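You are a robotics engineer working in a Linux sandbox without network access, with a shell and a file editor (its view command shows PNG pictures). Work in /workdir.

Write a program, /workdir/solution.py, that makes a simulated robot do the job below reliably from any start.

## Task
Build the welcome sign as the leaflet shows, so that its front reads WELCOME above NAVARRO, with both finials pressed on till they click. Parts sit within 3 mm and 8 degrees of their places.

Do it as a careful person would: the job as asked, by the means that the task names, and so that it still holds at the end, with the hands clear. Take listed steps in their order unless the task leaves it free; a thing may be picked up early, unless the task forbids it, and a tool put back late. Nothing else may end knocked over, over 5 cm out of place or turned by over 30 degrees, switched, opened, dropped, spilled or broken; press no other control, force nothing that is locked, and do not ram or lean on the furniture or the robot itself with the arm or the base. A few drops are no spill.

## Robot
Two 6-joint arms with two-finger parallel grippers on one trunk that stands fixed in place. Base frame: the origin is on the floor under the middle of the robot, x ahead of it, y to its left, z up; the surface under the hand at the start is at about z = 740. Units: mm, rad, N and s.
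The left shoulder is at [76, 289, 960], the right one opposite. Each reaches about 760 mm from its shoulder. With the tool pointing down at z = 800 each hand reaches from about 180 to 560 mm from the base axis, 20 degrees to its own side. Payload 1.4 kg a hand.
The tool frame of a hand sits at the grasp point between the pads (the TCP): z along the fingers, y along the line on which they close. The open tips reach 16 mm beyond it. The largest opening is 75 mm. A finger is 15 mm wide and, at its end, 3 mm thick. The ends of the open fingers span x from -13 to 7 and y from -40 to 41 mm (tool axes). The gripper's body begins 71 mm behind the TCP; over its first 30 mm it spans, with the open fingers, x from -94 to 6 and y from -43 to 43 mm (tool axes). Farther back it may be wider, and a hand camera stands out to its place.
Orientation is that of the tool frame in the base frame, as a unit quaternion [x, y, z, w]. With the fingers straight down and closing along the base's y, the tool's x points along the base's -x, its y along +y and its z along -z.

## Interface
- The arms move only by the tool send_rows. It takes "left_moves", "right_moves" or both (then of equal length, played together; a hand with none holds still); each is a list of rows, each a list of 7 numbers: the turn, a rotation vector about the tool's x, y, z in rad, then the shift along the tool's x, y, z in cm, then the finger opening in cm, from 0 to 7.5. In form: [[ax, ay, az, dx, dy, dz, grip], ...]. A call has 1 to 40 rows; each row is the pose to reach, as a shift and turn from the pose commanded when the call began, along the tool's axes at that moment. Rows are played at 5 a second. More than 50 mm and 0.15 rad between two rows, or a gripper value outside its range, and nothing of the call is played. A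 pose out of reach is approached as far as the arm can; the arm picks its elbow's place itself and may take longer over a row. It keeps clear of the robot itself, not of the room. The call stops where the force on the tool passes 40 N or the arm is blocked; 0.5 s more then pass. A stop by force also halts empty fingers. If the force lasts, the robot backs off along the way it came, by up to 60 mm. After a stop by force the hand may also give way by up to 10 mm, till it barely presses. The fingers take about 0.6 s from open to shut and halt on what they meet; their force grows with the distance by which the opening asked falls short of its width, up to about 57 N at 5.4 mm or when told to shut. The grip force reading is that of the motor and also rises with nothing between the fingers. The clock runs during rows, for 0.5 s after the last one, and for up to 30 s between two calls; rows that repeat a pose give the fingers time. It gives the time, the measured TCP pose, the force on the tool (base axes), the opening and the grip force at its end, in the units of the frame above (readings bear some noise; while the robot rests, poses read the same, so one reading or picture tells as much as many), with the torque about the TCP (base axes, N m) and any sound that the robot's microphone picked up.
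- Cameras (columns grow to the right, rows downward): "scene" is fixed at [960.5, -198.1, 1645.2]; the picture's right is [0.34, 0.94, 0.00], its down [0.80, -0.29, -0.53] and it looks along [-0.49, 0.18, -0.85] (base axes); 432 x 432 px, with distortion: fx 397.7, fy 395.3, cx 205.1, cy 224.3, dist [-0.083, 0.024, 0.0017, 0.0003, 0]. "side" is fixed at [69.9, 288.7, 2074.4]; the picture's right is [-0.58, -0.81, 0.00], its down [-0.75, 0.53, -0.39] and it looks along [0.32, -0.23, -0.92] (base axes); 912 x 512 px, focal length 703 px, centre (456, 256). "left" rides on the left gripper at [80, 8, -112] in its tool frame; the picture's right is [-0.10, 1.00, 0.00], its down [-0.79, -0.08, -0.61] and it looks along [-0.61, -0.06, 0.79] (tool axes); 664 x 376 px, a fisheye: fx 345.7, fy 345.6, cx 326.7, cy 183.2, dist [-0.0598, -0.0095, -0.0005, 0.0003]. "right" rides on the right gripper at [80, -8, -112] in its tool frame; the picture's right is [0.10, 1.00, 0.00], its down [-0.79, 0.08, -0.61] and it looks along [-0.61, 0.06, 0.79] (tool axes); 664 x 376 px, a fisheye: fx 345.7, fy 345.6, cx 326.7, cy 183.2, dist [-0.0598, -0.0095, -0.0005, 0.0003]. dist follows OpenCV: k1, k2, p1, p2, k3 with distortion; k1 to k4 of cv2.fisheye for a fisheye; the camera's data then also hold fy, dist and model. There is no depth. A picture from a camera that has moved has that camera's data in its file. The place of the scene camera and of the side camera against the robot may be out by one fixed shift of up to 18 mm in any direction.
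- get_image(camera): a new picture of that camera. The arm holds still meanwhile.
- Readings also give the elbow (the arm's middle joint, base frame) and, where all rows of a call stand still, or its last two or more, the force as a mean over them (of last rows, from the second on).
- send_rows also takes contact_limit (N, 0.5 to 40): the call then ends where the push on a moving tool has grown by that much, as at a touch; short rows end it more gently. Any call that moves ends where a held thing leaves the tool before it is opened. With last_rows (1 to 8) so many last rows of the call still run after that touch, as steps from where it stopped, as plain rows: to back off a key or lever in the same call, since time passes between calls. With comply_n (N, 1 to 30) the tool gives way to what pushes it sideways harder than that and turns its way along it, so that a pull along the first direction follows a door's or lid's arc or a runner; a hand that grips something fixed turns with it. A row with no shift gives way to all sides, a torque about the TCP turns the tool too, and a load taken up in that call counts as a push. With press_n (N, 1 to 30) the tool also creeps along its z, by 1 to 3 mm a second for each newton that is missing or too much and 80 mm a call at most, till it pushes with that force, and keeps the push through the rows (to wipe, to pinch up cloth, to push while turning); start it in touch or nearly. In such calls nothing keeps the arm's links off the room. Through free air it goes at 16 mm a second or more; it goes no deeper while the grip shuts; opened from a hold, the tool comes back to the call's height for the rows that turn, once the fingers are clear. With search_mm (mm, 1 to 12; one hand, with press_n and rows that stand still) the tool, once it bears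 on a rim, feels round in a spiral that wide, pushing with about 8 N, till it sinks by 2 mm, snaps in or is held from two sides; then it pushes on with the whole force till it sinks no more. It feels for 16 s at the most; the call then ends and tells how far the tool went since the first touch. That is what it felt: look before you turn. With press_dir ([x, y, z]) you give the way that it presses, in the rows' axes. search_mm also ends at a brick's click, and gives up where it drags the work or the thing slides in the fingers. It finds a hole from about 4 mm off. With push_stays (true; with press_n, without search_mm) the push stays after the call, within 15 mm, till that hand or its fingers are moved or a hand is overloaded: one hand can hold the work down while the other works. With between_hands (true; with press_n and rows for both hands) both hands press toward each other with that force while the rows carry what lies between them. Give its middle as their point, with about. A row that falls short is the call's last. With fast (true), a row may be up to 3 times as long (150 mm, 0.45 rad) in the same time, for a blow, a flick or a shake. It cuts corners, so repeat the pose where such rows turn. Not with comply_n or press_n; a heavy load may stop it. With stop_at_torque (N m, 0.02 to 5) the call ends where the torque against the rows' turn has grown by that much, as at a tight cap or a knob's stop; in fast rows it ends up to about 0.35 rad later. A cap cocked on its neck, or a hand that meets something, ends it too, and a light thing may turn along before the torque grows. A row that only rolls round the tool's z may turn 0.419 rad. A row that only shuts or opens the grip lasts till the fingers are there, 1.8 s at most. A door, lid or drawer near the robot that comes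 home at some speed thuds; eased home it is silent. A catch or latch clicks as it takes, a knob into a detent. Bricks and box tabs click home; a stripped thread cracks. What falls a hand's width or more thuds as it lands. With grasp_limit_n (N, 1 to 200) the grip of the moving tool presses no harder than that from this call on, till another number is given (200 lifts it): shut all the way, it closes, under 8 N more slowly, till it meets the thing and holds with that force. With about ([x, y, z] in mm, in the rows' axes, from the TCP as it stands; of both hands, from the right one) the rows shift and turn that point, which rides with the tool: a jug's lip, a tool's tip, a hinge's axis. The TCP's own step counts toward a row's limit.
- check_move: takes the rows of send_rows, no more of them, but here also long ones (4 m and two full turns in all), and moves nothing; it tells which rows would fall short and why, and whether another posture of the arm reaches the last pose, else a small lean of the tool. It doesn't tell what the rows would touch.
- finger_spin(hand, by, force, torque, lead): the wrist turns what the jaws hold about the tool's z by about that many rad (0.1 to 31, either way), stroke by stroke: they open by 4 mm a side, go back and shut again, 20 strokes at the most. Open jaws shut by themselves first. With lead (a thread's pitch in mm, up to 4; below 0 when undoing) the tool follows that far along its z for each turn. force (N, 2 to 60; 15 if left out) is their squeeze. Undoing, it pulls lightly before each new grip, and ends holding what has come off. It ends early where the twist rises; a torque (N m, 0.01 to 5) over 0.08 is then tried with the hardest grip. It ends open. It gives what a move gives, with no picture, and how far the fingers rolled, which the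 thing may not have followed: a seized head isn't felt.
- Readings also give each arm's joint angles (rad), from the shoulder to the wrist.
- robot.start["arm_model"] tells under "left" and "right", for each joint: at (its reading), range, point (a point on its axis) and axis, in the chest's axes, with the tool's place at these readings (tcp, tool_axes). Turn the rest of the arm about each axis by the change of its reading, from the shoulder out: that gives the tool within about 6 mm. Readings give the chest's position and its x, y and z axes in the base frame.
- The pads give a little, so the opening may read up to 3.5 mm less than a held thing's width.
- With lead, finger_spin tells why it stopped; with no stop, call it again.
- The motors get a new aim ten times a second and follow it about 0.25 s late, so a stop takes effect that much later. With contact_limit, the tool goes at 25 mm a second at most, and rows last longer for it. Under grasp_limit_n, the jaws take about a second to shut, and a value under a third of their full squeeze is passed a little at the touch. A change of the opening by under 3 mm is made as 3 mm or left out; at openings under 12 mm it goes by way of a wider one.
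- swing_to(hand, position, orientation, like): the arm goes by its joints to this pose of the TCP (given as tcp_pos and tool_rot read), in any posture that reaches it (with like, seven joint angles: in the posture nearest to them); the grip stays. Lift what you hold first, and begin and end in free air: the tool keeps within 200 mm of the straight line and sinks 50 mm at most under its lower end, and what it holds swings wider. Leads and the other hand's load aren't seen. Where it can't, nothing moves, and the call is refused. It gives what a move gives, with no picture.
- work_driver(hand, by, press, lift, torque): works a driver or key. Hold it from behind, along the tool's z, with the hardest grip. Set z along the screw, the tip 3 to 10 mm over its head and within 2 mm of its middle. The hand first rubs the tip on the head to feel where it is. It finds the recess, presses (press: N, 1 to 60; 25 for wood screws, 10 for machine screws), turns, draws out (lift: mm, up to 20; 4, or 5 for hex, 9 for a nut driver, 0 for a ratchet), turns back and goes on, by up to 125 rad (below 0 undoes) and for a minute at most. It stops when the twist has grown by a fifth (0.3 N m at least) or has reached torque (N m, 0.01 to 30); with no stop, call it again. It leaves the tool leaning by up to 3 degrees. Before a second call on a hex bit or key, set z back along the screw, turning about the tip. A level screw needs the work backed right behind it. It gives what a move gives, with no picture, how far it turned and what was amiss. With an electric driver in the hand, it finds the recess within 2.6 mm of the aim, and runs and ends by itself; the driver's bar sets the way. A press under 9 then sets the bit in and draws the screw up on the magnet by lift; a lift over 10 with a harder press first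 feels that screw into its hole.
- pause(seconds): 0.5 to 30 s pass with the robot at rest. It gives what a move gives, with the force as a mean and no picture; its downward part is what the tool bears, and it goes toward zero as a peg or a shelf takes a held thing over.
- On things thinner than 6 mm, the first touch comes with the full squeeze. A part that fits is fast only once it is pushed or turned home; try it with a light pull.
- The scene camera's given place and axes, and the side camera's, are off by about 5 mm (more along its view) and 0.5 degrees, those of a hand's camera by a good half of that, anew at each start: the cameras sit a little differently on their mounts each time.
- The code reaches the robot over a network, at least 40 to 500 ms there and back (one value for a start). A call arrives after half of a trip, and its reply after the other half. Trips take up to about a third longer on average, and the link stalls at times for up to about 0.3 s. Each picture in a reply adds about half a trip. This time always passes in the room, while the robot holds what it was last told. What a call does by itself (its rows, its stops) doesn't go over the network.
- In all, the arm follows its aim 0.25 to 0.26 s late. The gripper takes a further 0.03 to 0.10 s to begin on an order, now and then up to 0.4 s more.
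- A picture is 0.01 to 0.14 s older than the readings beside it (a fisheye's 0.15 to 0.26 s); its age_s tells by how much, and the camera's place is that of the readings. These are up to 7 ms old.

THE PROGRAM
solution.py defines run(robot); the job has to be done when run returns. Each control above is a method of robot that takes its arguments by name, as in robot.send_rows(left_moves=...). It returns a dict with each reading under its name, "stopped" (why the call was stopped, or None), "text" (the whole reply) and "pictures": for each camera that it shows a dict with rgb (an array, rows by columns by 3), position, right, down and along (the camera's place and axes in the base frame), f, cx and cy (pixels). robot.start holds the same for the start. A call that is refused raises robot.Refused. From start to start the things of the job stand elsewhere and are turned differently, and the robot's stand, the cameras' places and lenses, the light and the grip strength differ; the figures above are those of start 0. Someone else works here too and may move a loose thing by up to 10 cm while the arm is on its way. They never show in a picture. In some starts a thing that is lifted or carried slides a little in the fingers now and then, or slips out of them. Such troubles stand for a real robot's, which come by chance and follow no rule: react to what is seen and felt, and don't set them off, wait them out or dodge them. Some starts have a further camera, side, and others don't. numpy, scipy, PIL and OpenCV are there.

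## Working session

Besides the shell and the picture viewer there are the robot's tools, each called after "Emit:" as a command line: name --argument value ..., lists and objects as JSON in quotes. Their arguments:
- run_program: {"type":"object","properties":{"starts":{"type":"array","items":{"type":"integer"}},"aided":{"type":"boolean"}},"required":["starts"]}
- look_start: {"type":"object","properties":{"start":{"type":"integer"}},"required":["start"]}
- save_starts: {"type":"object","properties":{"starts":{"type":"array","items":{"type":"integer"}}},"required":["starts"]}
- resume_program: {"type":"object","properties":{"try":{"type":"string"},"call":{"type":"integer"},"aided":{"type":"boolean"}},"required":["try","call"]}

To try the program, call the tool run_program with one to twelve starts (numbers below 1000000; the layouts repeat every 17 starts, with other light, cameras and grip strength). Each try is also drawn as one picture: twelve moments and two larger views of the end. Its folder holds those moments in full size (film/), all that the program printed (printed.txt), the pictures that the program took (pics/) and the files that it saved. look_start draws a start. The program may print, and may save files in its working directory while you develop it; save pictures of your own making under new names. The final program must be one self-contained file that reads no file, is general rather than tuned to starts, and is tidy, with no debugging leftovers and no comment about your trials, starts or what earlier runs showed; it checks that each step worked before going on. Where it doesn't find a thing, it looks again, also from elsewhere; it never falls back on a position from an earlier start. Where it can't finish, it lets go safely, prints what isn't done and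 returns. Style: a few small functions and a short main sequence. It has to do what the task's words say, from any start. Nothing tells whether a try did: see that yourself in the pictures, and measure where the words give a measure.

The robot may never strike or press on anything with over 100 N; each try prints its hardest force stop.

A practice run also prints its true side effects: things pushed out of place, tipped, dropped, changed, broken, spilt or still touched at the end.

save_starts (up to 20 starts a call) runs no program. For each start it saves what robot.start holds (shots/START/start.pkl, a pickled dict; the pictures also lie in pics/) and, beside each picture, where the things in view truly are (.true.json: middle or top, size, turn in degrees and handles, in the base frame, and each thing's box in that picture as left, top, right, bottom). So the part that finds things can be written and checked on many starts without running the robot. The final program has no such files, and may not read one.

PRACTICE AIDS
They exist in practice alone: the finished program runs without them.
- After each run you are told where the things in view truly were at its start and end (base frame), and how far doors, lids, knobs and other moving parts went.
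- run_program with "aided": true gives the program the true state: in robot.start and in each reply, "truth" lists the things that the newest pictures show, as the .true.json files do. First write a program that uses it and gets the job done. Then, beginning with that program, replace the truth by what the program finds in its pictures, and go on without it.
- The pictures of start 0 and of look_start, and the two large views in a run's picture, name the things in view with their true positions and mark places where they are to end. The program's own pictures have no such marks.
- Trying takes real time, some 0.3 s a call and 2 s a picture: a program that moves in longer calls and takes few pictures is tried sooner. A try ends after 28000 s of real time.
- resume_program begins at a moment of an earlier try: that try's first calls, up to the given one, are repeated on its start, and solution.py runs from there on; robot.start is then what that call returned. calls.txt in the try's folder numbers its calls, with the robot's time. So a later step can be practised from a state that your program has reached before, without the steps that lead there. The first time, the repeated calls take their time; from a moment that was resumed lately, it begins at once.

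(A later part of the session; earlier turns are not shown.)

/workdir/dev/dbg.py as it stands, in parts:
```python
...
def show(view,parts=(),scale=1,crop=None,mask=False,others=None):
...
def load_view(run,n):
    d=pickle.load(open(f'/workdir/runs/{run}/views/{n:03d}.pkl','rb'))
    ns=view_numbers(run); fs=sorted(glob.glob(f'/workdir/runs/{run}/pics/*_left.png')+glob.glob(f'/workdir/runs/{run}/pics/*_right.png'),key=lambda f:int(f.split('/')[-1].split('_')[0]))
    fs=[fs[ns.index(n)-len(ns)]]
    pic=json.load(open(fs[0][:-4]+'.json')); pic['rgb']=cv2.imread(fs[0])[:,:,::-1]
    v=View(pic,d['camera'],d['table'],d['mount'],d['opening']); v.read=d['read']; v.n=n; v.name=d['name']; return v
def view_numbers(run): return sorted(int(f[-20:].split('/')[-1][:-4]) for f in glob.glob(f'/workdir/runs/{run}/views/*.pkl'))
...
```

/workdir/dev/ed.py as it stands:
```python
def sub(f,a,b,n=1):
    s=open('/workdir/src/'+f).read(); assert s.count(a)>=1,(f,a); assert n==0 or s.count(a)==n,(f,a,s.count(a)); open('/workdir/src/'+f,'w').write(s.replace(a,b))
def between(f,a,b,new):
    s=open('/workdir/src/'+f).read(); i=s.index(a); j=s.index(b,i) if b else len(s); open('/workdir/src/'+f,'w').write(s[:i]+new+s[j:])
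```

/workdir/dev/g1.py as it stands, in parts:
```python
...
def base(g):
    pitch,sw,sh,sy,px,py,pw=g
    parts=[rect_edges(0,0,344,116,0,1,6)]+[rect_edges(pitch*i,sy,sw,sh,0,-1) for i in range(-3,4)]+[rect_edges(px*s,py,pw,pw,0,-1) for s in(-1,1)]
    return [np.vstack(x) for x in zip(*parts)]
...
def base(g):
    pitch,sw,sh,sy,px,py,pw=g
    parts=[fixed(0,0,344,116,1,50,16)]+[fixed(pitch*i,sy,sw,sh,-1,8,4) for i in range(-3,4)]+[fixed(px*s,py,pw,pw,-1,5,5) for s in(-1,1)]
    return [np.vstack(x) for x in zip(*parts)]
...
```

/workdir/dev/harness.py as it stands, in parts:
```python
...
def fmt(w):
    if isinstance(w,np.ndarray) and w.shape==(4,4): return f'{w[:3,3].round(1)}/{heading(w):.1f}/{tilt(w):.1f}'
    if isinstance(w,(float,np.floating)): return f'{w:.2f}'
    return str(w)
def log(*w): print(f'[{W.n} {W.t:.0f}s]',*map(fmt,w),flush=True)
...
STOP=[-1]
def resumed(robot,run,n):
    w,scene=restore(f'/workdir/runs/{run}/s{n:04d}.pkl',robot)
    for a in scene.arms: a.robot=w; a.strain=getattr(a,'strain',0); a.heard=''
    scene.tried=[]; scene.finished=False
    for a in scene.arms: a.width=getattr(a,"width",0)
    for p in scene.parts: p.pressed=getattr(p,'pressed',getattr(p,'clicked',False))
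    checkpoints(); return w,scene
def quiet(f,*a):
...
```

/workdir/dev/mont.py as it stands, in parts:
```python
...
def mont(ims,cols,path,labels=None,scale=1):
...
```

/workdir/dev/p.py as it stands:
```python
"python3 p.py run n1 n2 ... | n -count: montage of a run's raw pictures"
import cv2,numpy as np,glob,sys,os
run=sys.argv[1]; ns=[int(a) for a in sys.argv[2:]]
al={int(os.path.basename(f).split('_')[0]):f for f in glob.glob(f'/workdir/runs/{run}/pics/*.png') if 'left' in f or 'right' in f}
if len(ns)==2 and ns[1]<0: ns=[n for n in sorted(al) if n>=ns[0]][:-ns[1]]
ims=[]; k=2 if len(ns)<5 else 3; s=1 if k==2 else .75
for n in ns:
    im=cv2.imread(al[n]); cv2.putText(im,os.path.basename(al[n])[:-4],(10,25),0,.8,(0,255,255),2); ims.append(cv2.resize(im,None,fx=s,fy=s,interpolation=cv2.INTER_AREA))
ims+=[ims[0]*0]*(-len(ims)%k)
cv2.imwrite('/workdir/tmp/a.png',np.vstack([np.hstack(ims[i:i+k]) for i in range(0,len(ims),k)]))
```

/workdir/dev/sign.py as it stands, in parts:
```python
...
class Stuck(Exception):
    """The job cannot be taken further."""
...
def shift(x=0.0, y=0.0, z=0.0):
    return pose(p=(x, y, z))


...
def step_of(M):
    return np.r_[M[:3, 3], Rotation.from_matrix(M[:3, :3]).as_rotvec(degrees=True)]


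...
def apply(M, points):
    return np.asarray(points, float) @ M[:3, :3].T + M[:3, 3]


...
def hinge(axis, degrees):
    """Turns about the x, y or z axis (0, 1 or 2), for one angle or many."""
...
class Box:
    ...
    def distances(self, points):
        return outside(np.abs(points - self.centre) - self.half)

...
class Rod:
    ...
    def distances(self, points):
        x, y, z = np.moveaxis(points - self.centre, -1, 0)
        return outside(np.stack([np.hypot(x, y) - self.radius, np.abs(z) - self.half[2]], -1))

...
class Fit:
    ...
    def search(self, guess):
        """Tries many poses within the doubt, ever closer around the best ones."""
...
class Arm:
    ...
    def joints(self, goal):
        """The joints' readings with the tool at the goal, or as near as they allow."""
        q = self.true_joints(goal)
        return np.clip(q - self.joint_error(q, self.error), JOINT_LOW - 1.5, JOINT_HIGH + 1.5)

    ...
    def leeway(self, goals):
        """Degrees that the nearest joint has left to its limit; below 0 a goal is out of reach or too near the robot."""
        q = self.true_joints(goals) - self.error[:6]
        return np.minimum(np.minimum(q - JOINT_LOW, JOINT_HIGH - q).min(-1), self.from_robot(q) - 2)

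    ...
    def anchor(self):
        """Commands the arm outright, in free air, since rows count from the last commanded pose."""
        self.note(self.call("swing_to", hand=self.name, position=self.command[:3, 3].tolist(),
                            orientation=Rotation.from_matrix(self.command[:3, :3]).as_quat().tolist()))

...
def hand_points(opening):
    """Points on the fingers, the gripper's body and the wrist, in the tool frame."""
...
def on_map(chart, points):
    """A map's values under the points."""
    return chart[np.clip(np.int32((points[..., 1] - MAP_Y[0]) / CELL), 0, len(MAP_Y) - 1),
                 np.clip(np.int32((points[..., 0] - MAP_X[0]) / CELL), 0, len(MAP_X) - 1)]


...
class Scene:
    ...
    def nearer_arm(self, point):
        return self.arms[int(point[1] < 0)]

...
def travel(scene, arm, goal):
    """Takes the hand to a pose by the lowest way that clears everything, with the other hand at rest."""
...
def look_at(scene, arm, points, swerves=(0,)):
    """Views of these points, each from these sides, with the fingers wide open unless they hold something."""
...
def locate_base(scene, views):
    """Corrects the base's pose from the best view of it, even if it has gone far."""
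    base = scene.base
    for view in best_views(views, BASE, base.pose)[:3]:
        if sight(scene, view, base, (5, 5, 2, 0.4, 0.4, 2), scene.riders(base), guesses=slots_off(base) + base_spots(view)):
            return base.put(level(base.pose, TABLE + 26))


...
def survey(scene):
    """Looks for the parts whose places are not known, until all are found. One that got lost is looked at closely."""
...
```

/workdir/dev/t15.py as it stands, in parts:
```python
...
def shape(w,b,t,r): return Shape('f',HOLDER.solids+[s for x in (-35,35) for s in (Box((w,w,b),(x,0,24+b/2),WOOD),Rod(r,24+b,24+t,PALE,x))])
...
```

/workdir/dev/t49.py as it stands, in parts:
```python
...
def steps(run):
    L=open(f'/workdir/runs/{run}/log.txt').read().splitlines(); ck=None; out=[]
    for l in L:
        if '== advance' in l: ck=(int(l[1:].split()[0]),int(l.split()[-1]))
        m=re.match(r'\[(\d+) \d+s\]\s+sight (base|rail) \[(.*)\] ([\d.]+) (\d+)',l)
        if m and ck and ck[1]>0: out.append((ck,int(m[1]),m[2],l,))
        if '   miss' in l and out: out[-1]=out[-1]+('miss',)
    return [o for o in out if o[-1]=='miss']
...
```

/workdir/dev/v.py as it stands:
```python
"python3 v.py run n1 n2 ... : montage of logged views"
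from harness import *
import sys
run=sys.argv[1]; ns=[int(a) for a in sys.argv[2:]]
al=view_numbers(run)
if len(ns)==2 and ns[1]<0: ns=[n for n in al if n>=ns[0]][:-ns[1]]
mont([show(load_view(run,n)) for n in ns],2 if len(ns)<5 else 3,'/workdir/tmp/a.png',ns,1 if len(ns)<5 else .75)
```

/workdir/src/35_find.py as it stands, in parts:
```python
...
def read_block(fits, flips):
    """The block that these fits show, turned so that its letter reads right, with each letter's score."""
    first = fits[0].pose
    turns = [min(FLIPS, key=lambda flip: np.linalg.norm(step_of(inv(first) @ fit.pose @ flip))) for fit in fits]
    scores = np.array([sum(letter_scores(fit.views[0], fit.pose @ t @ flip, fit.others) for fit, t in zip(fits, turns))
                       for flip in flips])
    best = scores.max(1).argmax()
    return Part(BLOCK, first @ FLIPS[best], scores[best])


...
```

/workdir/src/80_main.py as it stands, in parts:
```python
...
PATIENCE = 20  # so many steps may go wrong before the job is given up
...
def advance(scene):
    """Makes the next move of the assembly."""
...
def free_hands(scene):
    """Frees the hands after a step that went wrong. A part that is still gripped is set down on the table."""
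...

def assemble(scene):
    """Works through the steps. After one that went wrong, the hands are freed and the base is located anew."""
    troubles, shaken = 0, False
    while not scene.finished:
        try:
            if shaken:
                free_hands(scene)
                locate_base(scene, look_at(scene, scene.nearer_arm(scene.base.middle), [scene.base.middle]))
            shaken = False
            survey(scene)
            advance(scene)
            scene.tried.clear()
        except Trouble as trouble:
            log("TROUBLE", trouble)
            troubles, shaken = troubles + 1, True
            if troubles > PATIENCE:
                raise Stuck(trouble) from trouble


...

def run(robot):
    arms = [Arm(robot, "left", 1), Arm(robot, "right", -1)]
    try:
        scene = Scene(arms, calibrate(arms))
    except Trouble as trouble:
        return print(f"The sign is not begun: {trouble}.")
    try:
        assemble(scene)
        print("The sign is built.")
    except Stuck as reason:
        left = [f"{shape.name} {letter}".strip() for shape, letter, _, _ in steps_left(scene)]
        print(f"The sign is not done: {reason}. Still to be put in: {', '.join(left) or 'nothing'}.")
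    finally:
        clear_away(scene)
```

```bash
cd /workdir/runs; grep -n -B6 -A8 "left the tool" 037_start52/log.txt | cut -c1-170 | head -40; echo; grep -n -B5 -A6 "TROUBLE stopped" 037_start54/log.txt | cut -c1-170; echo; grep -n -B5 -A8 "other way round" 037_start48/log.txt | cut -c1-170
```

```text
43-[80 106s] == advance 19
44-[80 106s] take rail left [384.5  45.8 762. ]/-90.5/0.0 lean 30.00 final True
45-[83 123s]    settled [ 0.    0.24 -0.09] [0. 0. 0. 0. 0. 0.]
46-[84 123s]    sight rail [-0.17  0.73  0.43 -0.07  0.08  0.38] 0.95 411
47-[85 127s]    at grip [-0.49 -1.16 -0.5   0.21  0.07 -0.36]
48-[86 128s]    gripped 42.00 [-0.21 -0.86 -0.42  0.27  0.18 -0.14]
49:[87] send_rows stopped=stopped in row 5 (left hand): the held thing left the tool; the commanded pose is now the measured one {}
50:[87 130s] TROUBLE stopped in row 5 (left hand): the held thing left the tool; the commanded pose is now the measured one
51-[87 130s] lost rail [384.6  47.8 790.2]/-90.1/0.5
52-[91 137s]    sight base [-3.44  1.37 -0.27 -0.04 -0.1  -0.1 ] 0.99 399
53-[99 146s]    sight base [ 2.02 -1.02 -0.38 -0.08 -0.19 -0.22] 1.00 407
54-[99 146s]    seen rail [376.7  53.3 761.9]/-90.3/0.0 0.98
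55-[99 146s] found rail [376.7  53.3 761.9]/-90.3/0.0 0.98
56-[99 146s] == advance 19
57-[99 146s] take base left [532.3  42.9 766. ]/-99.4/0.0 lean 30.00 final True
58-[101 154s]    settled [-0.19 -0.05 -0.04] [-0.01 -0.04  0.12 -0.14  0.07 -0.03]

283-[321 675s]    sight rail [-0.02  2.92  3.03  0.25  0.   -0.49] 0.99 409
284-[322 679s]    at grip [-0.99 -0.34 -1.32  0.17  0.16  0.06]
285-[323 680s]    gripped 42.00 [-0.72 -0.28 -1.24  0.05  0.06  0.09]
286-[325 682s]    sight rail [-0.08 -1.46  0.11 -0.04  0.15 -0.3 ] 0.93 376
287-[326] send_rows stopped=stopped in row 6 (left hand): the held thing left the tool; the commanded pose is now the measured one {}
288:[326 685s] TROUBLE stopped in row 6 (left hand): the held thing left the tool; the commanded pose is now the measured one
289-[326 685s] lost rail [ 328.6 -100.1  849. ]/-101.8/0.3
290-[331 697s]    sight base [-0.44 -0.55  1.97  0.12 -0.19  0.52] 0.81 632
291-[339 706s]    sight base [ 1.62 -1.2  -0.48 -0.06 -0.15 -0.03] 0.86 578
292-[339 706s]    seen rail [323.2 -93.2 762.4]/-98.0/0.1 0.99
293-[339 706s] found rail [323.2 -93.2 762.4]/-98.0/0.1 0.99
294-[339 706s] == advance 10
--
397-[469 997s]    at grip [ 1.25  0.68  0.51 -0.19  0.24  0.18]
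398-[470 998s]    gripped 23.50 [ 0.94  0.5   0.54 -0.09 -0.01  0.17]
399-[472 1000s]    sight finial [ 0.57  0.67  1.78  1.22 -0.8   0.07] 0.74 34
400-[472 1000s]    to [ 527.9 -448.2  750.8]/56.4/86.0
401-[473] send_rows stopped=stopped in row 8 (right hand): the held thing left the tool; the commanded pose is now the measured one {}
402:[473 1003s] TROUBLE stopped in row 8 (right hand): the held thing left the tool; the commanded pose is now the measured one
403-[473 1003s] lost finial [ 568.2 -345.   844.4]/5.1/82.2
404-[477 1009s]    sight base [ 0.12 -0.46  1.21 -0.02 -0.28  0.19] 0.74 554
405-[485 1020s]    sight base [ 2.37 -1.49 -2.52 -0.29 -0.24  0.1 ] 0.83 489
406-[485 1020s] stray [ 526. -328.  751.]
407-[491 1029s]    seen finial [ 547.8 -322.1  750. ]/-73.0/85.6 0.69
408-[491 1029s]    seen finial [ 549.3 -322.3  745.3]/-73.5/81.5 0.66

74-[122 209s] == advance 19
75-[122 209s] take letter N left [542.7 470.  739.9]/12.0/0.0 lean 25.00 final True
76-[124 218s]    settled [-0.06 -0.01 -0.54] [ 0.02 -0.12 -0.03 -0.06  0.04  0.11]
77-[125 218s]    sight letter N [ 1.33  0.47  1.14  0.08  0.04 -0.39] 0.69 70
78-[125 218s] lost letter N [543.9 470.7 741. ]/11.6/0.1
79:[125 218s] TROUBLE the letter N is the other way round
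80-[127 225s]    sight base [ 1.58 -0.81 -0.54 -0.16 -0.06 -0.23] 0.93 341
81-[135 235s] stray [554. 474. 751.]
82-[141 243s]    seen letter [546.7 469.2 739.6]/-169.0/0.9 0.90
83-[141 243s]    seen letter [547.3 469.3 738.8]/-169.0/1.0 0.78
84-[141 243s] found letter [546.7 469.2 739.6]/-169.0/0.9 0.90
85-[141 243s] == advance 19
86-[141 243s] take letter N left [546.7 469.2 739.6]/-169.0/0.9 lean 20.61 final True
87-[143 255s]    settled [-1.52  0.32 -2.56] [ 0.04 -0.12  0.05 -0.14 -0.02  0.13]
```

```bash
cd /workdir/runs; sed -n '/^\[4[5-9][0-9] /,$p' 037_start52/log.txt | cut -c1-170 | head -50; echo; grep -n "TROUBLE" 037_start53/log.txt | head -8;  grep -n -B24 -m1 -A14 "held up" 037_start53/log.txt | cut -c1-170
```

```text
[454 970s]    seen finial [ 565.5 -262.7  750.1]/-17.2/85.7 0.79
[454 970s]    seen finial [ 567.1 -263.3  747. ]/-17.5/84.7 0.53
[454 970s] found finial [ 565.5 -262.7  750.1]/-17.2/85.7 0.79
[454 970s] == advance 9
[454 970s] take finial right [ 748.1 -171.1  739. ]/14.7/0.5 lean 52.88 final False
[456 980s]    settled [1.55 0.83 0.98] [-0.1  -0.31  0.82 -0.95  0.18 -0.03]
[457 980s]    sight finial [ 1.2   2.77  0.16 -0.09 -0.03  0.89] 0.77 57
[458 984s]    at grip [-1.58 -0.3  -0.45  0.21  0.17  0.34]
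[459 985s]    gripped 23.20 [1.42 0.16 0.86 0.06 0.17 0.29]
[461 987s]    sight finial [-0.35  0.95  1.02  2.    2.04 -0.22] 0.84 44
[461 987s]    to [364.1 -53.  740. ]/-20.8/0.0
[463] send_rows stopped=None {'heard': 'thud, thud, thud, thud'}
[463 994s] DEV DROP finial [366.5 -48.7 900.4]/-20.9/0.6
[464 995s] TROUBLE dev drop
[464 995s] lost finial [367.  -49.1 900.9]/-20.9/0.3
[469 1008s]    sight base [-1.39  2.19 -0.2   0.02 -0.38 -0.42] 0.82 533
[478 1023s]    sight base [-0.83 -2.69 -0.5  -0.13  0.02  0.56] 0.81 585
[478 1023s] stray [367.09 -49.2  925.95]
[514 1073s]    sight base [ 1.31  1.89  0.04 -0.05 -0.42 -0.69] 0.91 690
[514 1073s] stray [367.09 -49.2  925.95]
[550 1123s]    sight base [ 0.2  -1.08 -2.25 -0.   -0.19  0.64] 0.81 511
[550 1123s] stray [367.09 -49.2  925.95]
[586 1174s]    sight base [-2.73  0.52 -0.08  0.03  0.15  0.02] 0.79 697
[586 1174s] stray [367.09 -49.2  925.95]
[622 1227s]    sight base [ 0.89 -0.83 -3.15  0.35  0.13 -0.51] 0.82 593
[622 1227s] stray [367.09 -49.2  925.95]
The sign is not done: could not find every finial. Still to be put in: finial, finial, letter W, letter E, letter L, letter C, letter O, letter M, letter E.

92:[134 257s] TROUBLE dev drop
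279:[323 753s] TROUBLE dev drop
280:[324 754s] TROUBLE the post has slipped
345:[398 925s] TROUBLE dev drop
365:[430 997s] TROUBLE dev drop
387:[467 1087s] TROUBLE the right arm fell short of its goal
419:[500 1178s] TROUBLE the right hand is held up
424:[507 1205s] TROUBLE the right hand is held up
395-[478 1116s]    sight finial [-0.19  0.11 -1.09  0.29  0.13 -0.  ] 0.82 39
396-[480 1123s]    sight finial [ 0.03  0.41 -0.28  0.07 -0.05  0.  ] 0.82 39
397-[480 1123s]    sight rail [-3.56  1.68 -0.55 -0.15  0.12  0.56] 0.96 373
398-[480 1123s]    miss [ 4.95 -1.46 13.18  0.27 -0.19 -0.63]
399-[481 1127s]    settled [ 1.42  0.85 -1.75] [ 0.03 -0.22  0.03 -0.03 -0.06 -0.04]
400-[482 1127s]    sight finial [ 0.   -0.04 -0.03  0.03  0.02  0.  ] 0.97 39
401-[482 1127s]    sight rail [ 1.61 -1.07 -0.55 -0.15  0.09 -0.19] 0.97 365
402-[482 1127s]    miss [-0.54 -0.66  1.57 -0.08 -0.04  0.06]
403-[483 1132s]    peck [0. 0. 0. 0.] [5.44 5.44]
404-[484 1134s]    seated? [-0.04 -0.29  1.54  0.08 -0.02  0.1 ]
405-[487 1141s] == advance 8
406-[487 1141s] take finial left [477.  152.8 853.7]/-109.4/0.0 lean 8.00 final False
407-[489 1146s]    settled [-0.62  0.83  0.12] [ 0.12 -0.03  0.04 -0.26 -0.03  0.02]
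408-[490 1146s]    sight rail [ 0.83 -0.58 -0.18  0.16 -0.   -0.16] 0.92 506
409-[490 1146s]    sight finial [-0.15  0.23  1.12  0.01  0.23 -0.  ] 0.76 54
410-[490 1146s]    sits finial [-0.15  0.23  1.12  0.01  0.23 -0.  ]
411-[491 1150s]    at grip [-0.24 -0.48 -0.95 -0.23  0.05  0.18]
412-[492 1152s]    gripped 23.40 [-0.38 -0.32 -0.82 -0.23  0.05  0.18]
413-[493 1154s]    pressed 12 [-0.21  0.5  -1.9 ] [-1.9, 0.3, 11.1] 
414-[494] send_rows stopped=None {'heard': 'snap'}
415-[494 1157s]    pressed 20 [ 0.27  1.61 -3.9 ] [-1.4, 0.1, 17.6] snap
416-[497 1164s] == advance 8
417-[497 1164s] take finial right [ 634.4 -317.9  750.3]/-40.3/86.0 lean 12.09 final False
418-[500 1178s]    settled [-1.77  5.92 28.92] [-0.65  1.49  0.33 -2.35  1.79  1.01]
419:[500 1178s] TROUBLE the right hand is held up
420-[504 1190s]    sight base [ 1.04 -0.    0.16 -0.17 -0.23 -0.2 ] 0.84 509
421-[504 1190s] == advance 8
422-[504 1190s] take finial right [ 634.4 -317.9  750.3]/64.4/86.0 lean 26.40 final False
423-[507 1205s]    settled [ 3.24  3.78 17.01] [0. 0. 0. 0. 0. 0.]
424-[507 1205s] TROUBLE the right hand is held up
425-[510 1213s]    sight base [ 0.13  0.08 -0.27 -0.05 -0.24  0.  ] 0.86 515
426-[510 1213s] == advance 8
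427-[510 1213s] take finial right [ 634.4 -317.9  750.3]/139.7/86.0 lean 12.09 final False
428-[513 1229s]    settled [ 3.71  3.78 19.15] [0. 0. 0. 0. 0. 0.]
429-[513 1229s] TROUBLE the right hand is held up
430-[517 1240s]    sight base [-0.23  0.05 -0.17 -0.02 -0.24 -0.01] 0.84 511
431-[517 1240s] == advance 8
432-[517 1240s] take finial right [ 634.4 -317.9  750.3]/-40.3/86.0 lean 12.73 final False
433-[520 1257s]    settled [ 2.84  2.51 15.98] [0. 0. 0. 0. 0. 0.]
```

```bash
cd /workdir/dev; cat > t59.py <<'E'
import glob,re,numpy as np
for f in sorted(glob.glob('/workdir/runs/0[23][0-9]_start*/log.txt')):
    L=open(f).read().splitlines(); held=None; out=[]
    for l in L:
        m=re.match(r'\[(\d+) (\d+)s\]',l)
        if not m: continue
        t=int(m.group(2))
        if ' take ' in l: name=l.split('take ')[1].split(' left')[0].split(' right')[0]; held=None
        if 'gripped' in l: held=name; t0=t; k=0
        if 'seated?' in l or '== adv' in l or 'DEV' in l: held=None
        if held and 'left the tool' in l and 'TROUBLE' in l: out.append(f'{held} OUT +{t-t0}s'); held=None
        if held and f'sight {held} [' in l:
            v=np.array(re.search(r'sight [^\[]*\[([^\]]*)\]',l).group(1).split(),float); k+=1
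            if held!='base' and (np.linalg.norm(v[:3])>(4.5 if k==1 else 2.5) or (np.linalg.norm(v[3:])>6 and held!='finial')): out.append(f'{held} +{t-t0}s k{k} {v[:3].round(0)} {np.linalg.norm(v[3:]):.0f}deg')
    if out: print(f.split('/')[3],'; '.join(out))
E
python3 t59.py | cut -c1-420; sed -n 378,388p ../runs/037_start53/log.txt | cut -c1-200; python3 p.py 2>/dev/null; python3 - <<'E'
import cv2
a=cv2.imread('/workdir/runs/037_start52/film.png'); print(a.shape); h=a.shape[0]; cv2.imwrite('/workdir/tmp/a.png',a[h//2:])
E
```

```text
021_start4 finial +22s k4 [-1.  5. -1.] 1deg
024_start0 letter E +7s k2 [  1. -10.   4.] 3deg; letter E +10s k3 [-1. 10. -2.] 4deg
024_start1 post +7s k2 [ 0.  3. -0.] 2deg; letter E +10s k2 [ 1.  4. -4.] 3deg; letter O +7s k2 [ 0.  2. -2.] 3deg; letter M +25s k4 [-0. -2. -2.] 2deg
024_start2 letter C +11s k2 [ 0.  2. -3.] 2deg; letter O +10s k2 [-1.  2. -2.] 2deg
024_start5 letter R +10s k3 [ 0. -2.  2.] 1deg; letter W +7s k2 [ 1. -3.  3.] 2deg; letter L +8s k2 [ 1. -2.  2.] 1deg; letter C +10s k2 [ 1.  2. -2.] 2deg; letter E +6s k2 [-0.  3. -3.] 2deg
025_start10 letter O +8s k2 [ 0. -1. -0.] 8deg; letter O +7s k2 [-0.  2. -2.] 1deg; letter E +9s k2 [-1.  2. -2.] 1deg
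025_start12 letter A +9s k2 [-0.  2. -2.] 2deg; letter R +4s k2 [-0.  2. -2.] 2deg; letter L +9s k2 [ 0.  3. -3.] 2deg; letter C +13s k3 [ 0.  3. -1.] 1deg; letter E +9s k3 [ 0.  3. -1.] 1deg
025_start3 letter R +12s k2 [-0.  1. -3.] 1deg; finial +2s k1 [-1.  4. -3.] 1deg; finial +15s k4 [-0.  4. -0.] 20deg; finial +19s k5 [  1.   6. -10.] 7deg
025_start6 letter O +5s k2 [-0.  2. -2.] 2deg; finial +7s k2 [-0.  3. -2.] 5deg
025_start7 rail +15s k4 [ -0.   4. -10.] 38deg; rail +2s k1 [ -0.   6. -11.] 36deg; rail +2s k1 [ 0.  5. -6.] 26deg; rail +8s k2 [ 0.  4. -4.] 12deg; finial +2s k1 [-0. 10.  3.] 28deg; finial +13s k2 [ 0. -1.  4.] 2deg
025_start9 letter C +15s k3 [ 1.  2. -2.] 2deg
029_start19 letter N +7s k2 [-0. -2.  2.] 3deg; post +16s k2 [16.  0.  3.] 11deg; letter O +12s k3 [ 0.  1. -2.] 3deg; letter M +11s k2 [ 0. -1. -0.] 8deg; letter E +1s k1 [-0. -1. -5.] 1deg; letter E +11s k2 [ 0.  2. -2.] 1deg
029_start21 finial +2s k1 [-2. -2. -4.] 6deg
029_start22 letter V +12s k2 [-0. -2.  2.] 1deg; letter A +12s k3 [ 1. -3.  3.] 3deg; letter R +8s k2 [ 0.  2. -2.] 2deg; finial +20s k5 [3. 0. 0.] 8deg; finial +9s k2 [ 1. -1. -7.] 5deg; finial +69s k11 [ 3.  1. -0.] 6deg
030_start23 letter R +6s k2 [-0.  2. -3.] 2deg; letter O +4s k2 [-1.  3. -3.] 2deg; finial OUT +5s; finial +7s k2 [ 0.  3. -2.] 3deg; finial OUT +2s; letter E +2s k1 [2. 0. 8.] 5deg; letter E +10s k2 [ 1.  0. -3.] 1deg
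030_start24 letter W +12s k2 [-0. -1. -3.] 0deg; letter E +10s k2 [ 1.  4. -3.] 0deg
030_start25 letter A +16s k3 [-1. -2.  2.] 3deg; letter O +10s k2 [ 0.  3. -3.] 2deg
030_start26 post +7s k2 [ 1. -0. -3.] 1deg; letter C +2s k1 [ 1.  3. -3.] 1deg; letter M +8s k2 [-0.  2. -2.] 3deg
030_start27 letter N +10s k3 [ 0. -3.  3.] 1deg; letter O +7s k2 [ 1.  2. -2.] 1deg; letter E +11s k2 [-1.  3. -3.] 1deg
030_start28 letter E +7s k2 [ 1.  1. -3.] 3deg
030_start29 finial +1s k1 [-0. 16.  1.] 33deg; finial +12s k2 [ 0. -1.  4.] 1deg
030_start30 finial +2s k1 [-0.  3.  3.] 1deg; letter M +12s k2 [ 1.  2. -3.] 2deg
032_start31 letter O +7s k2 [-1.  2. -2.] 1deg; letter W +10s k2 [-0.  0. -3.] 4deg
035_start39 letter R +2s k1 [4. 0. 2.] 9deg
035_start40 letter R +6s k2 [ 0.  2. -2.] 1deg
035_start41 letter A +10s k2 [ 1.  2. -2.] 1deg
035_start42 letter A +11s k3 [ 0. -2.  2.] 2deg
035_start43 letter R +9s k2 [-4.  0.  2.] 1deg; letter C +12s k2 [ 0.  2. -2.] 2deg
035_start44 letter N +6s k2 [ 1.  2. -2.] 4deg; letter V +12s k2 [-0. -2.  2.] 3deg; letter V +16s k3 [ 0.  2. -2.] 0deg; letter R +9s k3 [-0. -2.  2.] 1deg; letter O +16s k4 [-0. -2.  0.] 7deg; post +1s k1 [-26.   0.  -1.] 17deg
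035_start45 letter N +11s k3 [ 0.  2. -3.] 2deg
035_start46 letter O +46s k6 [  0. -11.  -8.] 14deg; letter O +55s k7 [-1.  8. 10.] 13deg; finial +9s k2 [1. 0. 3.] 0deg; letter L +8s k2 [ 0.  2. -3.] 2deg; letter O +1s k1 [-0. 26.  5.] 31deg; letter O +10s k2 [  2. -11.  -8.] 4deg; letter E +11s k3 [-0.  2. -2.] 2deg
037_start47 finial +6s k2 [-17.  -0.   8.] 45deg; letter L +14s k3 [ 1.  4. -2.] 1deg; letter M +9s k2 [ 0.  2. -2.] 2deg
037_start48 finial +2s k1 [ 2. -5.  1.] 4deg; finial +2s k1 [ 9. -2. -0.] 1deg; finial +7s k2 [-6.  0.  0.] 2deg; letter E +2s k1 [-0.  1. -1.] 7deg
037_start49 letter M +2s k1 [-5.  0.  3.] 2deg; letter E +8s k2 [-1.  2. -2.] 2deg
037_start50 letter V +12s k2 [ 1.  2. -2.] 1deg; letter R +10s k2 [-0.  1. -3.] 2deg; letter E +10s k2 [ 0.  2. -2.] 1deg; letter E +7s k2 [-0. -3.  1.] 2deg; letter E +12s k3 [ 0.  3. -1.] 2deg
037_start52 rail OUT +2s; post +9s k2 [-2.  0. -2.] 1deg
037_start54 rail OUT +5s; finial OUT +5s
[456 1056s]    gripped 23.20 [ 0.36 -0.33  1.36 -0.09  0.16  0.07]
[458 1058s]    sight finial [ 1.66  0.23  0.45  0.45 -3.28  0.07] 0.85 41
[458 1058s]    to [ 351.2 -239.1  740. ]/134.0/0.0
[461 1070s]    sight finial [ 1.83  0.31  1.12  0.47 -3.69  0.05] 0.69 45
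[462 1074s]    settled [-0.91 -1.43 -5.33] [ 0.08 -0.07 -0.04  0.04 -0.09  0.12]
[463 1077s]    settled [-1.48 -2.27 -6.58] [-0.02  0.66 -0.07 -0.6   0.09  0.45]
[464 1081s]    settled [-1.18 -2.17 -6.69] [-0.32  1.06  0.19 -1.59  0.93  0.76]
[465 1084s]    sunk -13.42
[467] send_rows stopped=None {'right hand out of reach, approached as far as the arm can': "row 1 (row 1: the arm can't take that pose from this posture; short by 0.0 mm and 0.052 rad)"}
[467 1087s] TROUBLE the right arm fell short of its goal
[471 1100s]    sight base [-0.    0.23 -0.31  0.05 -0.31  0.  ] 0.83 538
(1000, 1280, 3)
```

View /workdir/tmp/a.png

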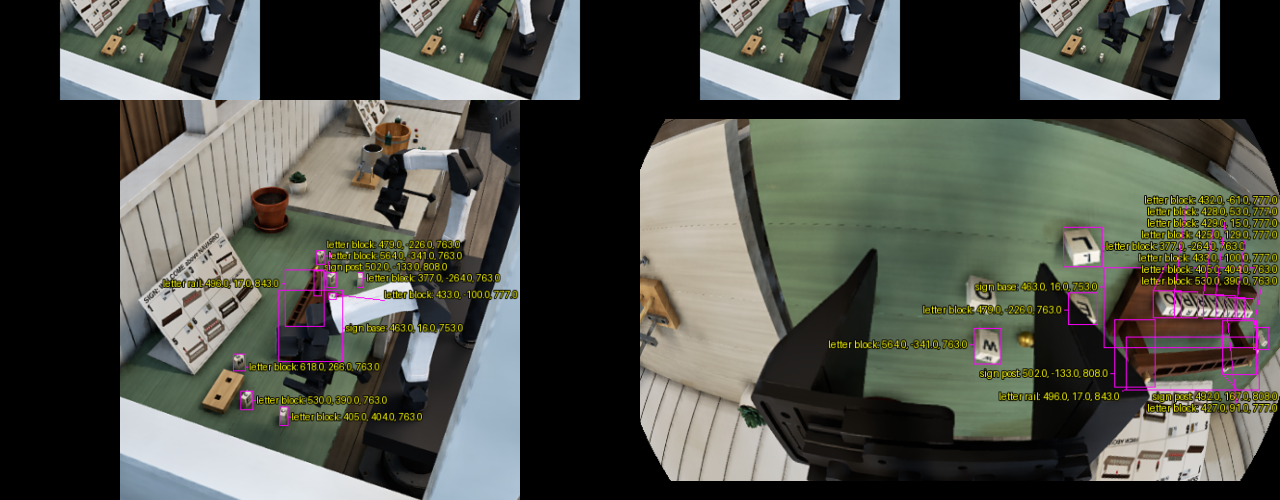

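```bash
cd /workdir/dev; sed -n 366,379p ../runs/037_start53/log.txt | cut -c1-200; cat > t60.py <<'E'
from harness import *
n0,scene=pickle.load(open('/workdir/runs/037_start53/s0452.pkl','rb')) if os.path.exists('/workdir/runs/037_start53/s0452.pkl') else pickle.load(open(sorted(f for f in glob.glob('/workdir/runs/037_start53/s04[0-5]*.pkl'))[-1],'rb'))
v=load_view('037_start53',461); arm=scene.arms[1]
tool=shift(z=-25)@v.tool; print(fmt(tool),arm.joints(tool),arm.leeway(tool))
for p in scene.parts:
    d=distances(apply(tool,np.vstack([hand_points(24),apply(arm.mount,CAMERA_POINTS)])),p).min()
    if d<40: print(p,fmt(p.pose),d)
P=apply(tool,hand_points(24)); print('lowest',P[:,2].min(),hand_points(24)[P[:,2].argmin()],apply(tool@arm.mount,CAMERA_POINTS)[:,2].min())
mont([show(v,scene.parts,1)],1,'/workdir/tmp/a.png')
E
python3 t60.py
```

```text
[430 997s] lost finial [ 660.9 -330.1  888.9]/-54.0/7.4
[435 1009s]    sight base [-0.19  1.46 -0.33 -0.03 -0.33 -0.53] 0.86 528
[444 1026s] stray [ 626. -338.  751.]
[450 1036s]    seen finial [ 634.4 -317.9  750.3]/-25.6/86.0 0.89
[450 1036s]    seen finial [ 635.4 -317.9  748.9]/-25.5/86.3 0.62
[450 1036s] found finial [ 634.4 -317.9  750.3]/-25.6/86.0 0.89
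[450 1036s] == advance 9
[450 1036s] take finial right [ 562.3 -302.5  750.2]/-15.3/85.8 lean 40.85 final False
[452 1047s]    settled [-2.69 -0.17 -1.67] [ 0.01  0.02 -0.67  0.59 -0.03  0.1 ]
[453 1050s]    settled [-0.39  0.62 -0.56] [ 0.05 -0.05 -0.24  0.33 -0.15  0.09]
[454 1050s]    sight finial [-0.8   1.42  1.08 -0.12 -0.83 -0.  ] 0.84 57
[455 1054s]    at grip [ 0.2  -0.4   1.37 -0.09  0.16  0.07]
[456 1056s]    gripped 23.20 [ 0.36 -0.33  1.36 -0.09  0.16  0.07]
[458 1058s]    sight finial [ 1.66  0.23  0.45  0.45 -3.28  0.07] 0.85 41
[ 348.2 -232.1  772.8]/-47.0/132.3 [ 44.29  38.88 138.74   2.58 -48.74 -89.33] 25.670890431893028
lowest 746.6477033535366 [-97.  50. -69.] 898.1180636334515
```

View /workdir/tmp/a.png

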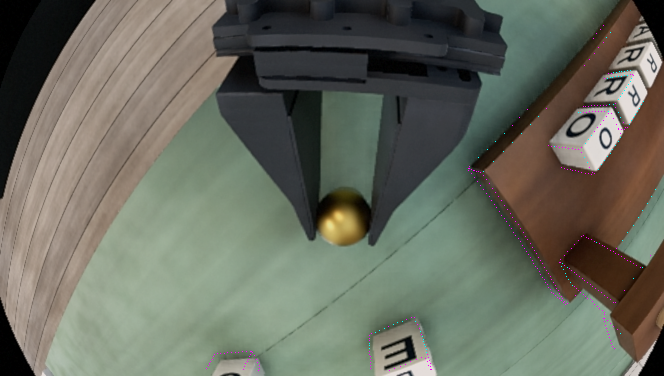

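```bash
cd /workdir/dev; cat >> t60.py <<'E'
print(tool[:3,:3])
for x in (-94,-60,6):
  for y in (0,43,62,-62,90,-90):
    print(x,y,[round(apply(tool,[x,y,z])[2]-TABLE+13.4) for z in (-71,-85,-101,-130,-166,-200)])
q=arm.joints(tool); M=shift(60,-300,960)
for j,(axis,link) in enumerate(LINKS):
    M=M@hinge(axis,q[j])@link; print(M[:3,3])
print(fmt(scene.base.pose), on_map(scene.from_edge,apply(tool,[[-94,0,-71.]])))
E
python3 t60.py; ls ../runs/037_start53/film; grep -h "sunk" ../runs/0{29,30,32,35,37}_start*/log.txt | awk '{print int($4+100)-100}' | sort -n | uniq -c | tr '\n' ';'; grep -n "sunk -[4-9]\.\|sunk -[1-9][0-9]" ../runs/0{29,30,32,35,37}_start*/log.txt
```

```text
[ 348.2 -232.1  772.8]/-47.0/132.3 [ 44.29  38.88 138.74   2.58 -48.74 -89.33] 25.670890431893028
lowest 746.6477033535366 [-97.  50. -69.] 898.1180636334515
[[ 0.46 -0.72  0.52]
 [-0.49 -0.7  -0.52]
 [ 0.74 -0.02 -0.67]]
-94 0 [24, 34, 45, 64, 88, 111]
-94 43 [24, 33, 44, 63, 88, 111]
-94 62 [23, 33, 44, 63, 87, 110]
-94 -62 [26, 35, 46, 65, 89, 112]
-94 90 [23, 32, 43, 63, 87, 110]
-94 -90 [26, 35, 46, 66, 90, 113]
-60 0 [50, 59, 70, 89, 114, 136]
-60 43 [49, 58, 69, 89, 113, 136]
-60 62 [49, 58, 69, 88, 112, 135]
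-60 -62 [51, 60, 71, 90, 115, 137]
-60 90 [48, 58, 68, 88, 112, 135]
-60 -90 [51, 61, 71, 91, 115, 138]
6 0 [98, 108, 119, 138, 162, 185]
6 43 [98, 107, 118, 137, 162, 184]
6 62 [97, 107, 118, 137, 161, 184]
6 -62 [99, 109, 120, 139, 163, 186]
6 90 [97, 106, 117, 137, 161, 184]
6 -90 [100, 109, 120, 140, 164, 187]
[  74.32 -286.03  960.  ]
[ 192.93 -170.32 1165.52]
[ 243.13 -121.36  923.22]
[ 242.95 -121.54  849.22]
[ 242.95 -121.54  849.22]
[ 349.89 -232.29  772.7 ]
[443.8   0.6 766. ]/-89.9/0.0 [20.]
00_0s.png
01_51s.png
02_86s.png
03_149s.png
04_241s.png
05_381s.png
06_535s.png
07_736s.png
08_912s.png
09_1127s.png
10_1320s.png
11_1562s.png
      1 -24;      1 -19;      1 -14;      1 -12;      1 -9;      1 -8;      1 -7;      3 -6;      8 -5;      9 -4;     25 -3;     24 -2;     50 -1;     49 0;     28 1;     22 2;      7 3;      2 4;      2 5;      1 6;      5 7;      2 8;      1 9;      1 10;      1 11;      1 12;      2 14;      1 17;      1 22;      1 29;../runs/029_start19/log.txt:291:[408 837s]    sunk -4.16
../runs/029_start19/log.txt:332:[455 966s]    sunk -5.83
../runs/029_start22/log.txt:419:[544 1204s]    sunk -4.55
../runs/030_start23/log.txt:590:[680 1532s]    sunk -5.85
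../runs/030_start25/log.txt:295:[330 868s]    sunk -4.66
../runs/030_start25/log.txt:363:[402 1075s]    sunk -4.93
../runs/032_start31/log.txt:288:[322 693s]    sunk -8.51
../runs/035_start39/log.txt:288:[365 773s]    sunk -4.76
../runs/035_start39/log.txt:341:[422 919s]    sunk -4.75
../runs/035_start40/log.txt:324:[381 825s]    sunk -4.89
../runs/035_start41/log.txt:236:[290 634s]    sunk -23.60
../runs/035_start46/log.txt:129:[206 405s]    sunk -4.15
../runs/035_start46/log.txt:406:[510 1110s]    sunk -18.58
../runs/037_start48/log.txt:344:[397 889s]    sunk -6.29
../runs/037_start48/log.txt:472:[563 1254s]    sunk -5.40
../runs/037_start50/log.txt:296:[348 721s]    sunk -11.73
../runs/037_start50/log.txt:402:[476 1013s]    sunk -7.16
../runs/037_start53/log.txt:385:[465 1084s]    sunk -13.42
```

```bash
cd /workdir/dev; cat > t61.py <<'E'
from harness import *
import re
rows=[]
for f in sorted(glob.glob('/workdir/runs/0[23][0-9]_start*/log.txt')):
    run=f.split('/')[3]
    if run<'025': continue
    L=open(f).read().splitlines(); ns=view_numbers(run); name=''
    for i,l in enumerate(L):
        if ' take ' in l: name=l.split('take ')[1].split()[0]
        m=re.match(r'\[(\d+) .*sunk (\S+)',l)
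        if not m or 'settled' not in L[i-1]: continue
        n=[k for k in ns if k<int(m.group(1))][-1]; d=pickle.load(open(f'/workdir/runs/{run}/views/{n:03d}.pkl','rb'))
        tool=shift(z=-25)@d['camera']@inv(d['mount']); sunk_=float(m.group(2))
        low=apply(tool,hand_points(30)); cam=apply(tool@d['mount'],CAMERA_POINTS)[:,2].min()
        rows.append((sunk_,run,n,name,round(tool[2,0],2),round(tool[2,1],2),round(tool[2,2],2),'body',round(apply(tool,[-94,0,-71])[2]-TABLE),'cam',round(cam-TABLE),'tcp',tool[:3,3].round()))
for r in sorted(rows,key=lambda r:r[0])[:14]: print(*r)
print()
for r in sorted(rows,key=lambda r:r[8])[:14]: print(*r)
E
python3 t61.py
```

```text
-23.6 035_start41 286 post -0.7 -0.01 -0.71 body 188 cam 73 tcp [567. 253. 812.]
-18.58 035_start46 506 post -0.8 0.0 -0.6 body 192 cam 56 tcp [534. 356. 814.]
-13.42 037_start53 461 finial 0.74 -0.02 -0.67 body 11 cam 158 tcp [ 348. -232.  773.]
-11.73 037_start50 344 post -0.87 -0.01 -0.49 body 184 cam 27 tcp [551. 329. 808.]
-8.65 025_start7 399 finial 0.14 0.03 -0.99 body 94 cam 144 tcp [328. -55. 777.]
-8.51 032_start31 320 finial -0.8 0.01 -0.6 body 154 cam 17 tcp [360. 285. 776.]
-7.16 037_start50 474 finial -0.82 0.01 -0.57 body 147 cam 6 tcp [353. 304. 770.]
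-6.29 037_start48 395 finial -0.79 0.0 -0.62 body 153 cam 23 tcp [389. 281. 775.]
-5.85 030_start23 678 letter -0.58 0.01 -0.82 body 152 cam 64 tcp [355. -49. 780.]
-5.83 029_start19 453 post -0.93 0.01 -0.38 body 183 cam 13 tcp [347. 330. 809.]
-5.62 025_start10 335 finial -0.32 -0.0 -0.95 body 129 cam 92 tcp [324.  58. 772.]
-5.4 037_start48 561 letter -0.79 -0.0 -0.61 body 164 cam 32 tcp [368. 248. 786.]
-4.93 030_start25 400 letter -0.8 0.01 -0.6 body 162 cam 30 tcp [393. 227. 785.]
-4.89 035_start40 379 post -0.88 -0.01 -0.48 body 181 cam 24 tcp [558. -70. 804.]

-2.14 037_start52 379 post 0.92 -0.01 -0.39 body 11 cam 161 tcp [369. 308. 811.]
-13.42 037_start53 461 finial 0.74 -0.02 -0.67 body 11 cam 158 tcp [ 348. -232.  773.]
-2.27 029_start22 407 post 0.92 0.01 -0.38 body 12 cam 168 tcp [ 395. -429.  811.]
-2.56 035_start43 440 post 0.91 -0.01 -0.41 body 12 cam 172 tcp [ 332. -166.  809.]
-1.05 037_start48 344 post 0.91 -0.02 -0.42 body 13 cam 170 tcp [446. 448. 808.]
1.22 035_start41 198 letter 0.78 0.0 -0.62 body 17 cam 170 tcp [ 365. -425.  787.]
5.11 035_start43 703 letter 0.8 -0.01 -0.59 body 17 cam 173 tcp [342. 367. 791.]
-0.85 037_start54 429 finial 0.69 -0.01 -0.72 body 20 cam 154 tcp [ 301. -168.  774.]
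1.49 035_start39 248 letter 0.77 0.0 -0.63 body 21 cam 167 tcp [508. 396. 789.]
-0.66 037_start53 201 letter 0.78 -0.01 -0.63 body 21 cam 166 tcp [505. 477. 789.]
2.68 037_start54 500 finial 0.68 0.01 -0.73 body 21 cam 154 tcp [ 519. -480.  773.]
2.94 029_start19 789 letter 0.78 -0.0 -0.62 body 22 cam 170 tcp [ 379. -324.  792.]
-0.63 029_start22 225 letter 0.68 0.0 -0.73 body 23 cam 157 tcp [ 390. -280.  775.]
0.01 029_start19 595 finial 0.66 -0.0 -0.76 body 27 cam 162 tcp [ 592. -217.  775.]
```

```bash
cd /workdir/dev; grep -n "letter N\|lost\|found letter \[5[45]" ../runs/037_start48/log.txt | head -12 | cut -c1-140; grep -n "DEV DROP rail\|stray\|seen" ../runs/037_start51/log.txt | tail -12 | cut -c1-140; ls ../runs/037_start51/s03*; python3 v.py 037_start51 318 -9
```

```text
12:[80 102s] found letter [546.2 470.  739.9]/57.8/0.2 0.63
32:[80 102s] found letter [548.3 317.2 739.8]/-55.9/0.2 0.88
64:[108 176s] take letter N left [546.2 470.  739.9]/57.8/0.2 lean 37.58 final False
66:[111 187s]    sight letter N [ 1.9   2.2   1.53  0.03 -0.06  0.26] 0.82 65
69:[115 194s]    sight letter N [-0.69  0.28 -0.43  0.12  3.57  0.24] 0.69 42
71:[117 197s]    sight letter N [-0.81  0.06  0.31  0.01  1.22 -0.04] 0.88 42
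75:[122 209s] take letter N left [542.7 470.  739.9]/12.0/0.0 lean 25.00 final True
77:[125 218s]    sight letter N [ 1.33  0.47  1.14  0.08  0.04 -0.39] 0.69 70
78:[125 218s] lost letter N [543.9 470.7 741. ]/11.6/0.1
79:[125 218s] TROUBLE the letter N is the other way round
84:[141 243s] found letter [546.7 469.2 739.6]/-169.0/0.9 0.90
86:[141 243s] take letter N left [546.7 469.2 739.6]/-169.0/0.9 lean 20.61 final True
292:[547 1164s] stray [ 462. -164.  777.]
293:[553 1179s] stray [408. 164. 777.]
294:[560 1194s] stray [ 828. -496.  751.]
295:[565 1208s] stray [628. 326. 751.]
296:[572 1226s] stray [479.55   8.26 885.91]
298:[607 1283s] stray [ 788. -526.  751.]
299:[611 1296s] stray [ 792. -580.  751.]
300:[615 1307s] stray [ 462. -166.  777.]
301:[621 1319s] stray [410. 164. 777.]
302:[628 1336s] stray [ 828. -496.  751.]
303:[633 1351s] stray [628. 326. 751.]
304:[638 1366s] stray [479.55   8.26 885.91]
../runs/037_start51/s0302.pkl
```

View /workdir/tmp/a.png

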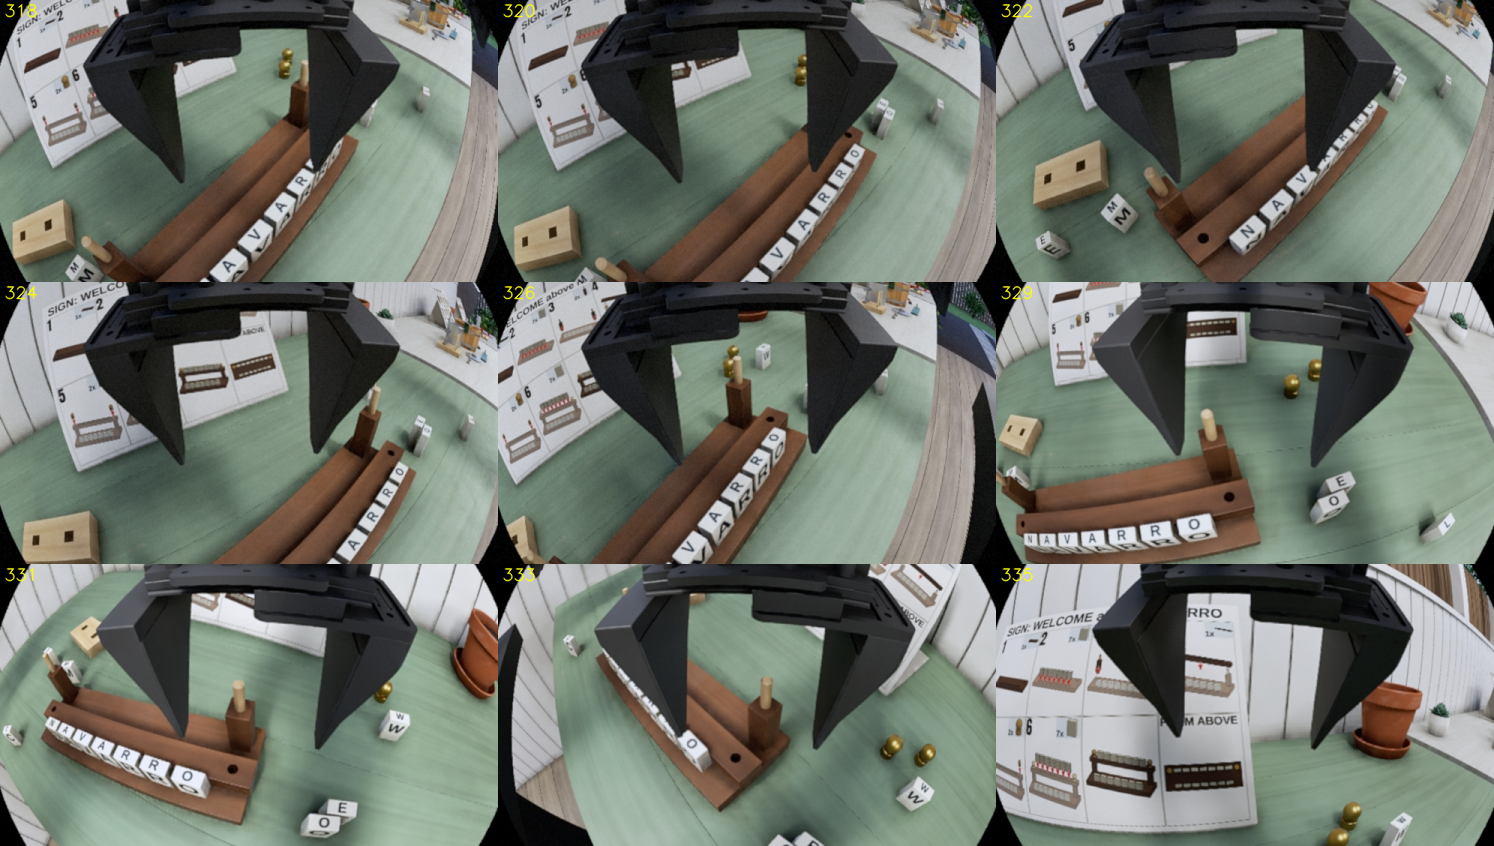

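```bash
cd /workdir/dev; python3 - <<'E'
from ed import *
sub('35_find.py','    best = scores.max(1).argmax()\n','    best = (scores.max(1) + 0.08 * (np.arange(len(flips)) == 0)).argmax()  # the top of an N or O reads both ways\n')
between('80_main.py','def assemble(scene):','def run(robot)','''def park(scene):
    """Empties both hands and takes them away from the sign."""
    free_hands(scene)
    for arm in scene.arms:
        travel(scene, arm, arm.rest)
        arm.anchor()


def assemble(scene):
    """Works through the steps. After one that went wrong, the arms are parked and the base is located anew."""
    troubles, shaken = 0, False
    while not scene.finished:
        try:
            if shaken:
                park(scene)
                locate_base(scene, look_at(scene, scene.nearer_arm(scene.base.middle), [scene.base.middle]))
            shaken = False
            survey(scene)
            advance(scene)
            scene.tried.clear()
        except Trouble as trouble:
            log("TROUBLE", trouble)
            troubles, shaken = troubles + 1, True
            if troubles > PATIENCE:
                raise Stuck(trouble) from trouble


def clear_away(scene):
    for _ in range(3):
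        with contextlib.suppress(Trouble):
            return park(scene)


''')
E
./build.sh; python3 -c "import sign"; grep -n "swing_to" -r ../runs/037_start53/calls.txt | head -3; sed -n 1,3p ../runs/037_start53/calls.txt | cut -c1-300; ls ../runs/037_start53/s05*
```

```text
1:1 0.9 s swing_to
3:3 3.3 s swing_to
1 0.9 s swing_to
2 2.3 s send_rows
3 3.3 s swing_to
../runs/037_start53/s0504.pkl
../runs/037_start53/s0510.pkl
../runs/037_start53/s0517.pkl
../runs/037_start53/s0524.pkl
../runs/037_start53/s0530.pkl
../runs/037_start53/s0537.pkl
../runs/037_start53/s0544.pkl
../runs/037_start53/s0551.pkl
../runs/037_start53/s0558.pkl
../runs/037_start53/s0565.pkl
../runs/037_start53/s0571.pkl
../runs/037_start53/s0578.pkl
../runs/037_start53/s0585.pkl
../runs/037_start53/s0591.pkl
```

```bash
cd /workdir; cat > solution.py <<'E'
import sys; sys.path.insert(0,'/workdir/dev')
from harness import *
def run(robot):
    w,scene=resumed(robot,'037_start53',504); STOP[0]=6
    def go():
        for a in scene.arms: log('before',a.name,step_of(inv(a.command)@a.read))
        sign.park(scene)
        for a in scene.arms: log('after',a.name,step_of(inv(a.command)@a.read))
        sign.assemble(scene)
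    quiet(go)
E
```

```text
(no output)
```

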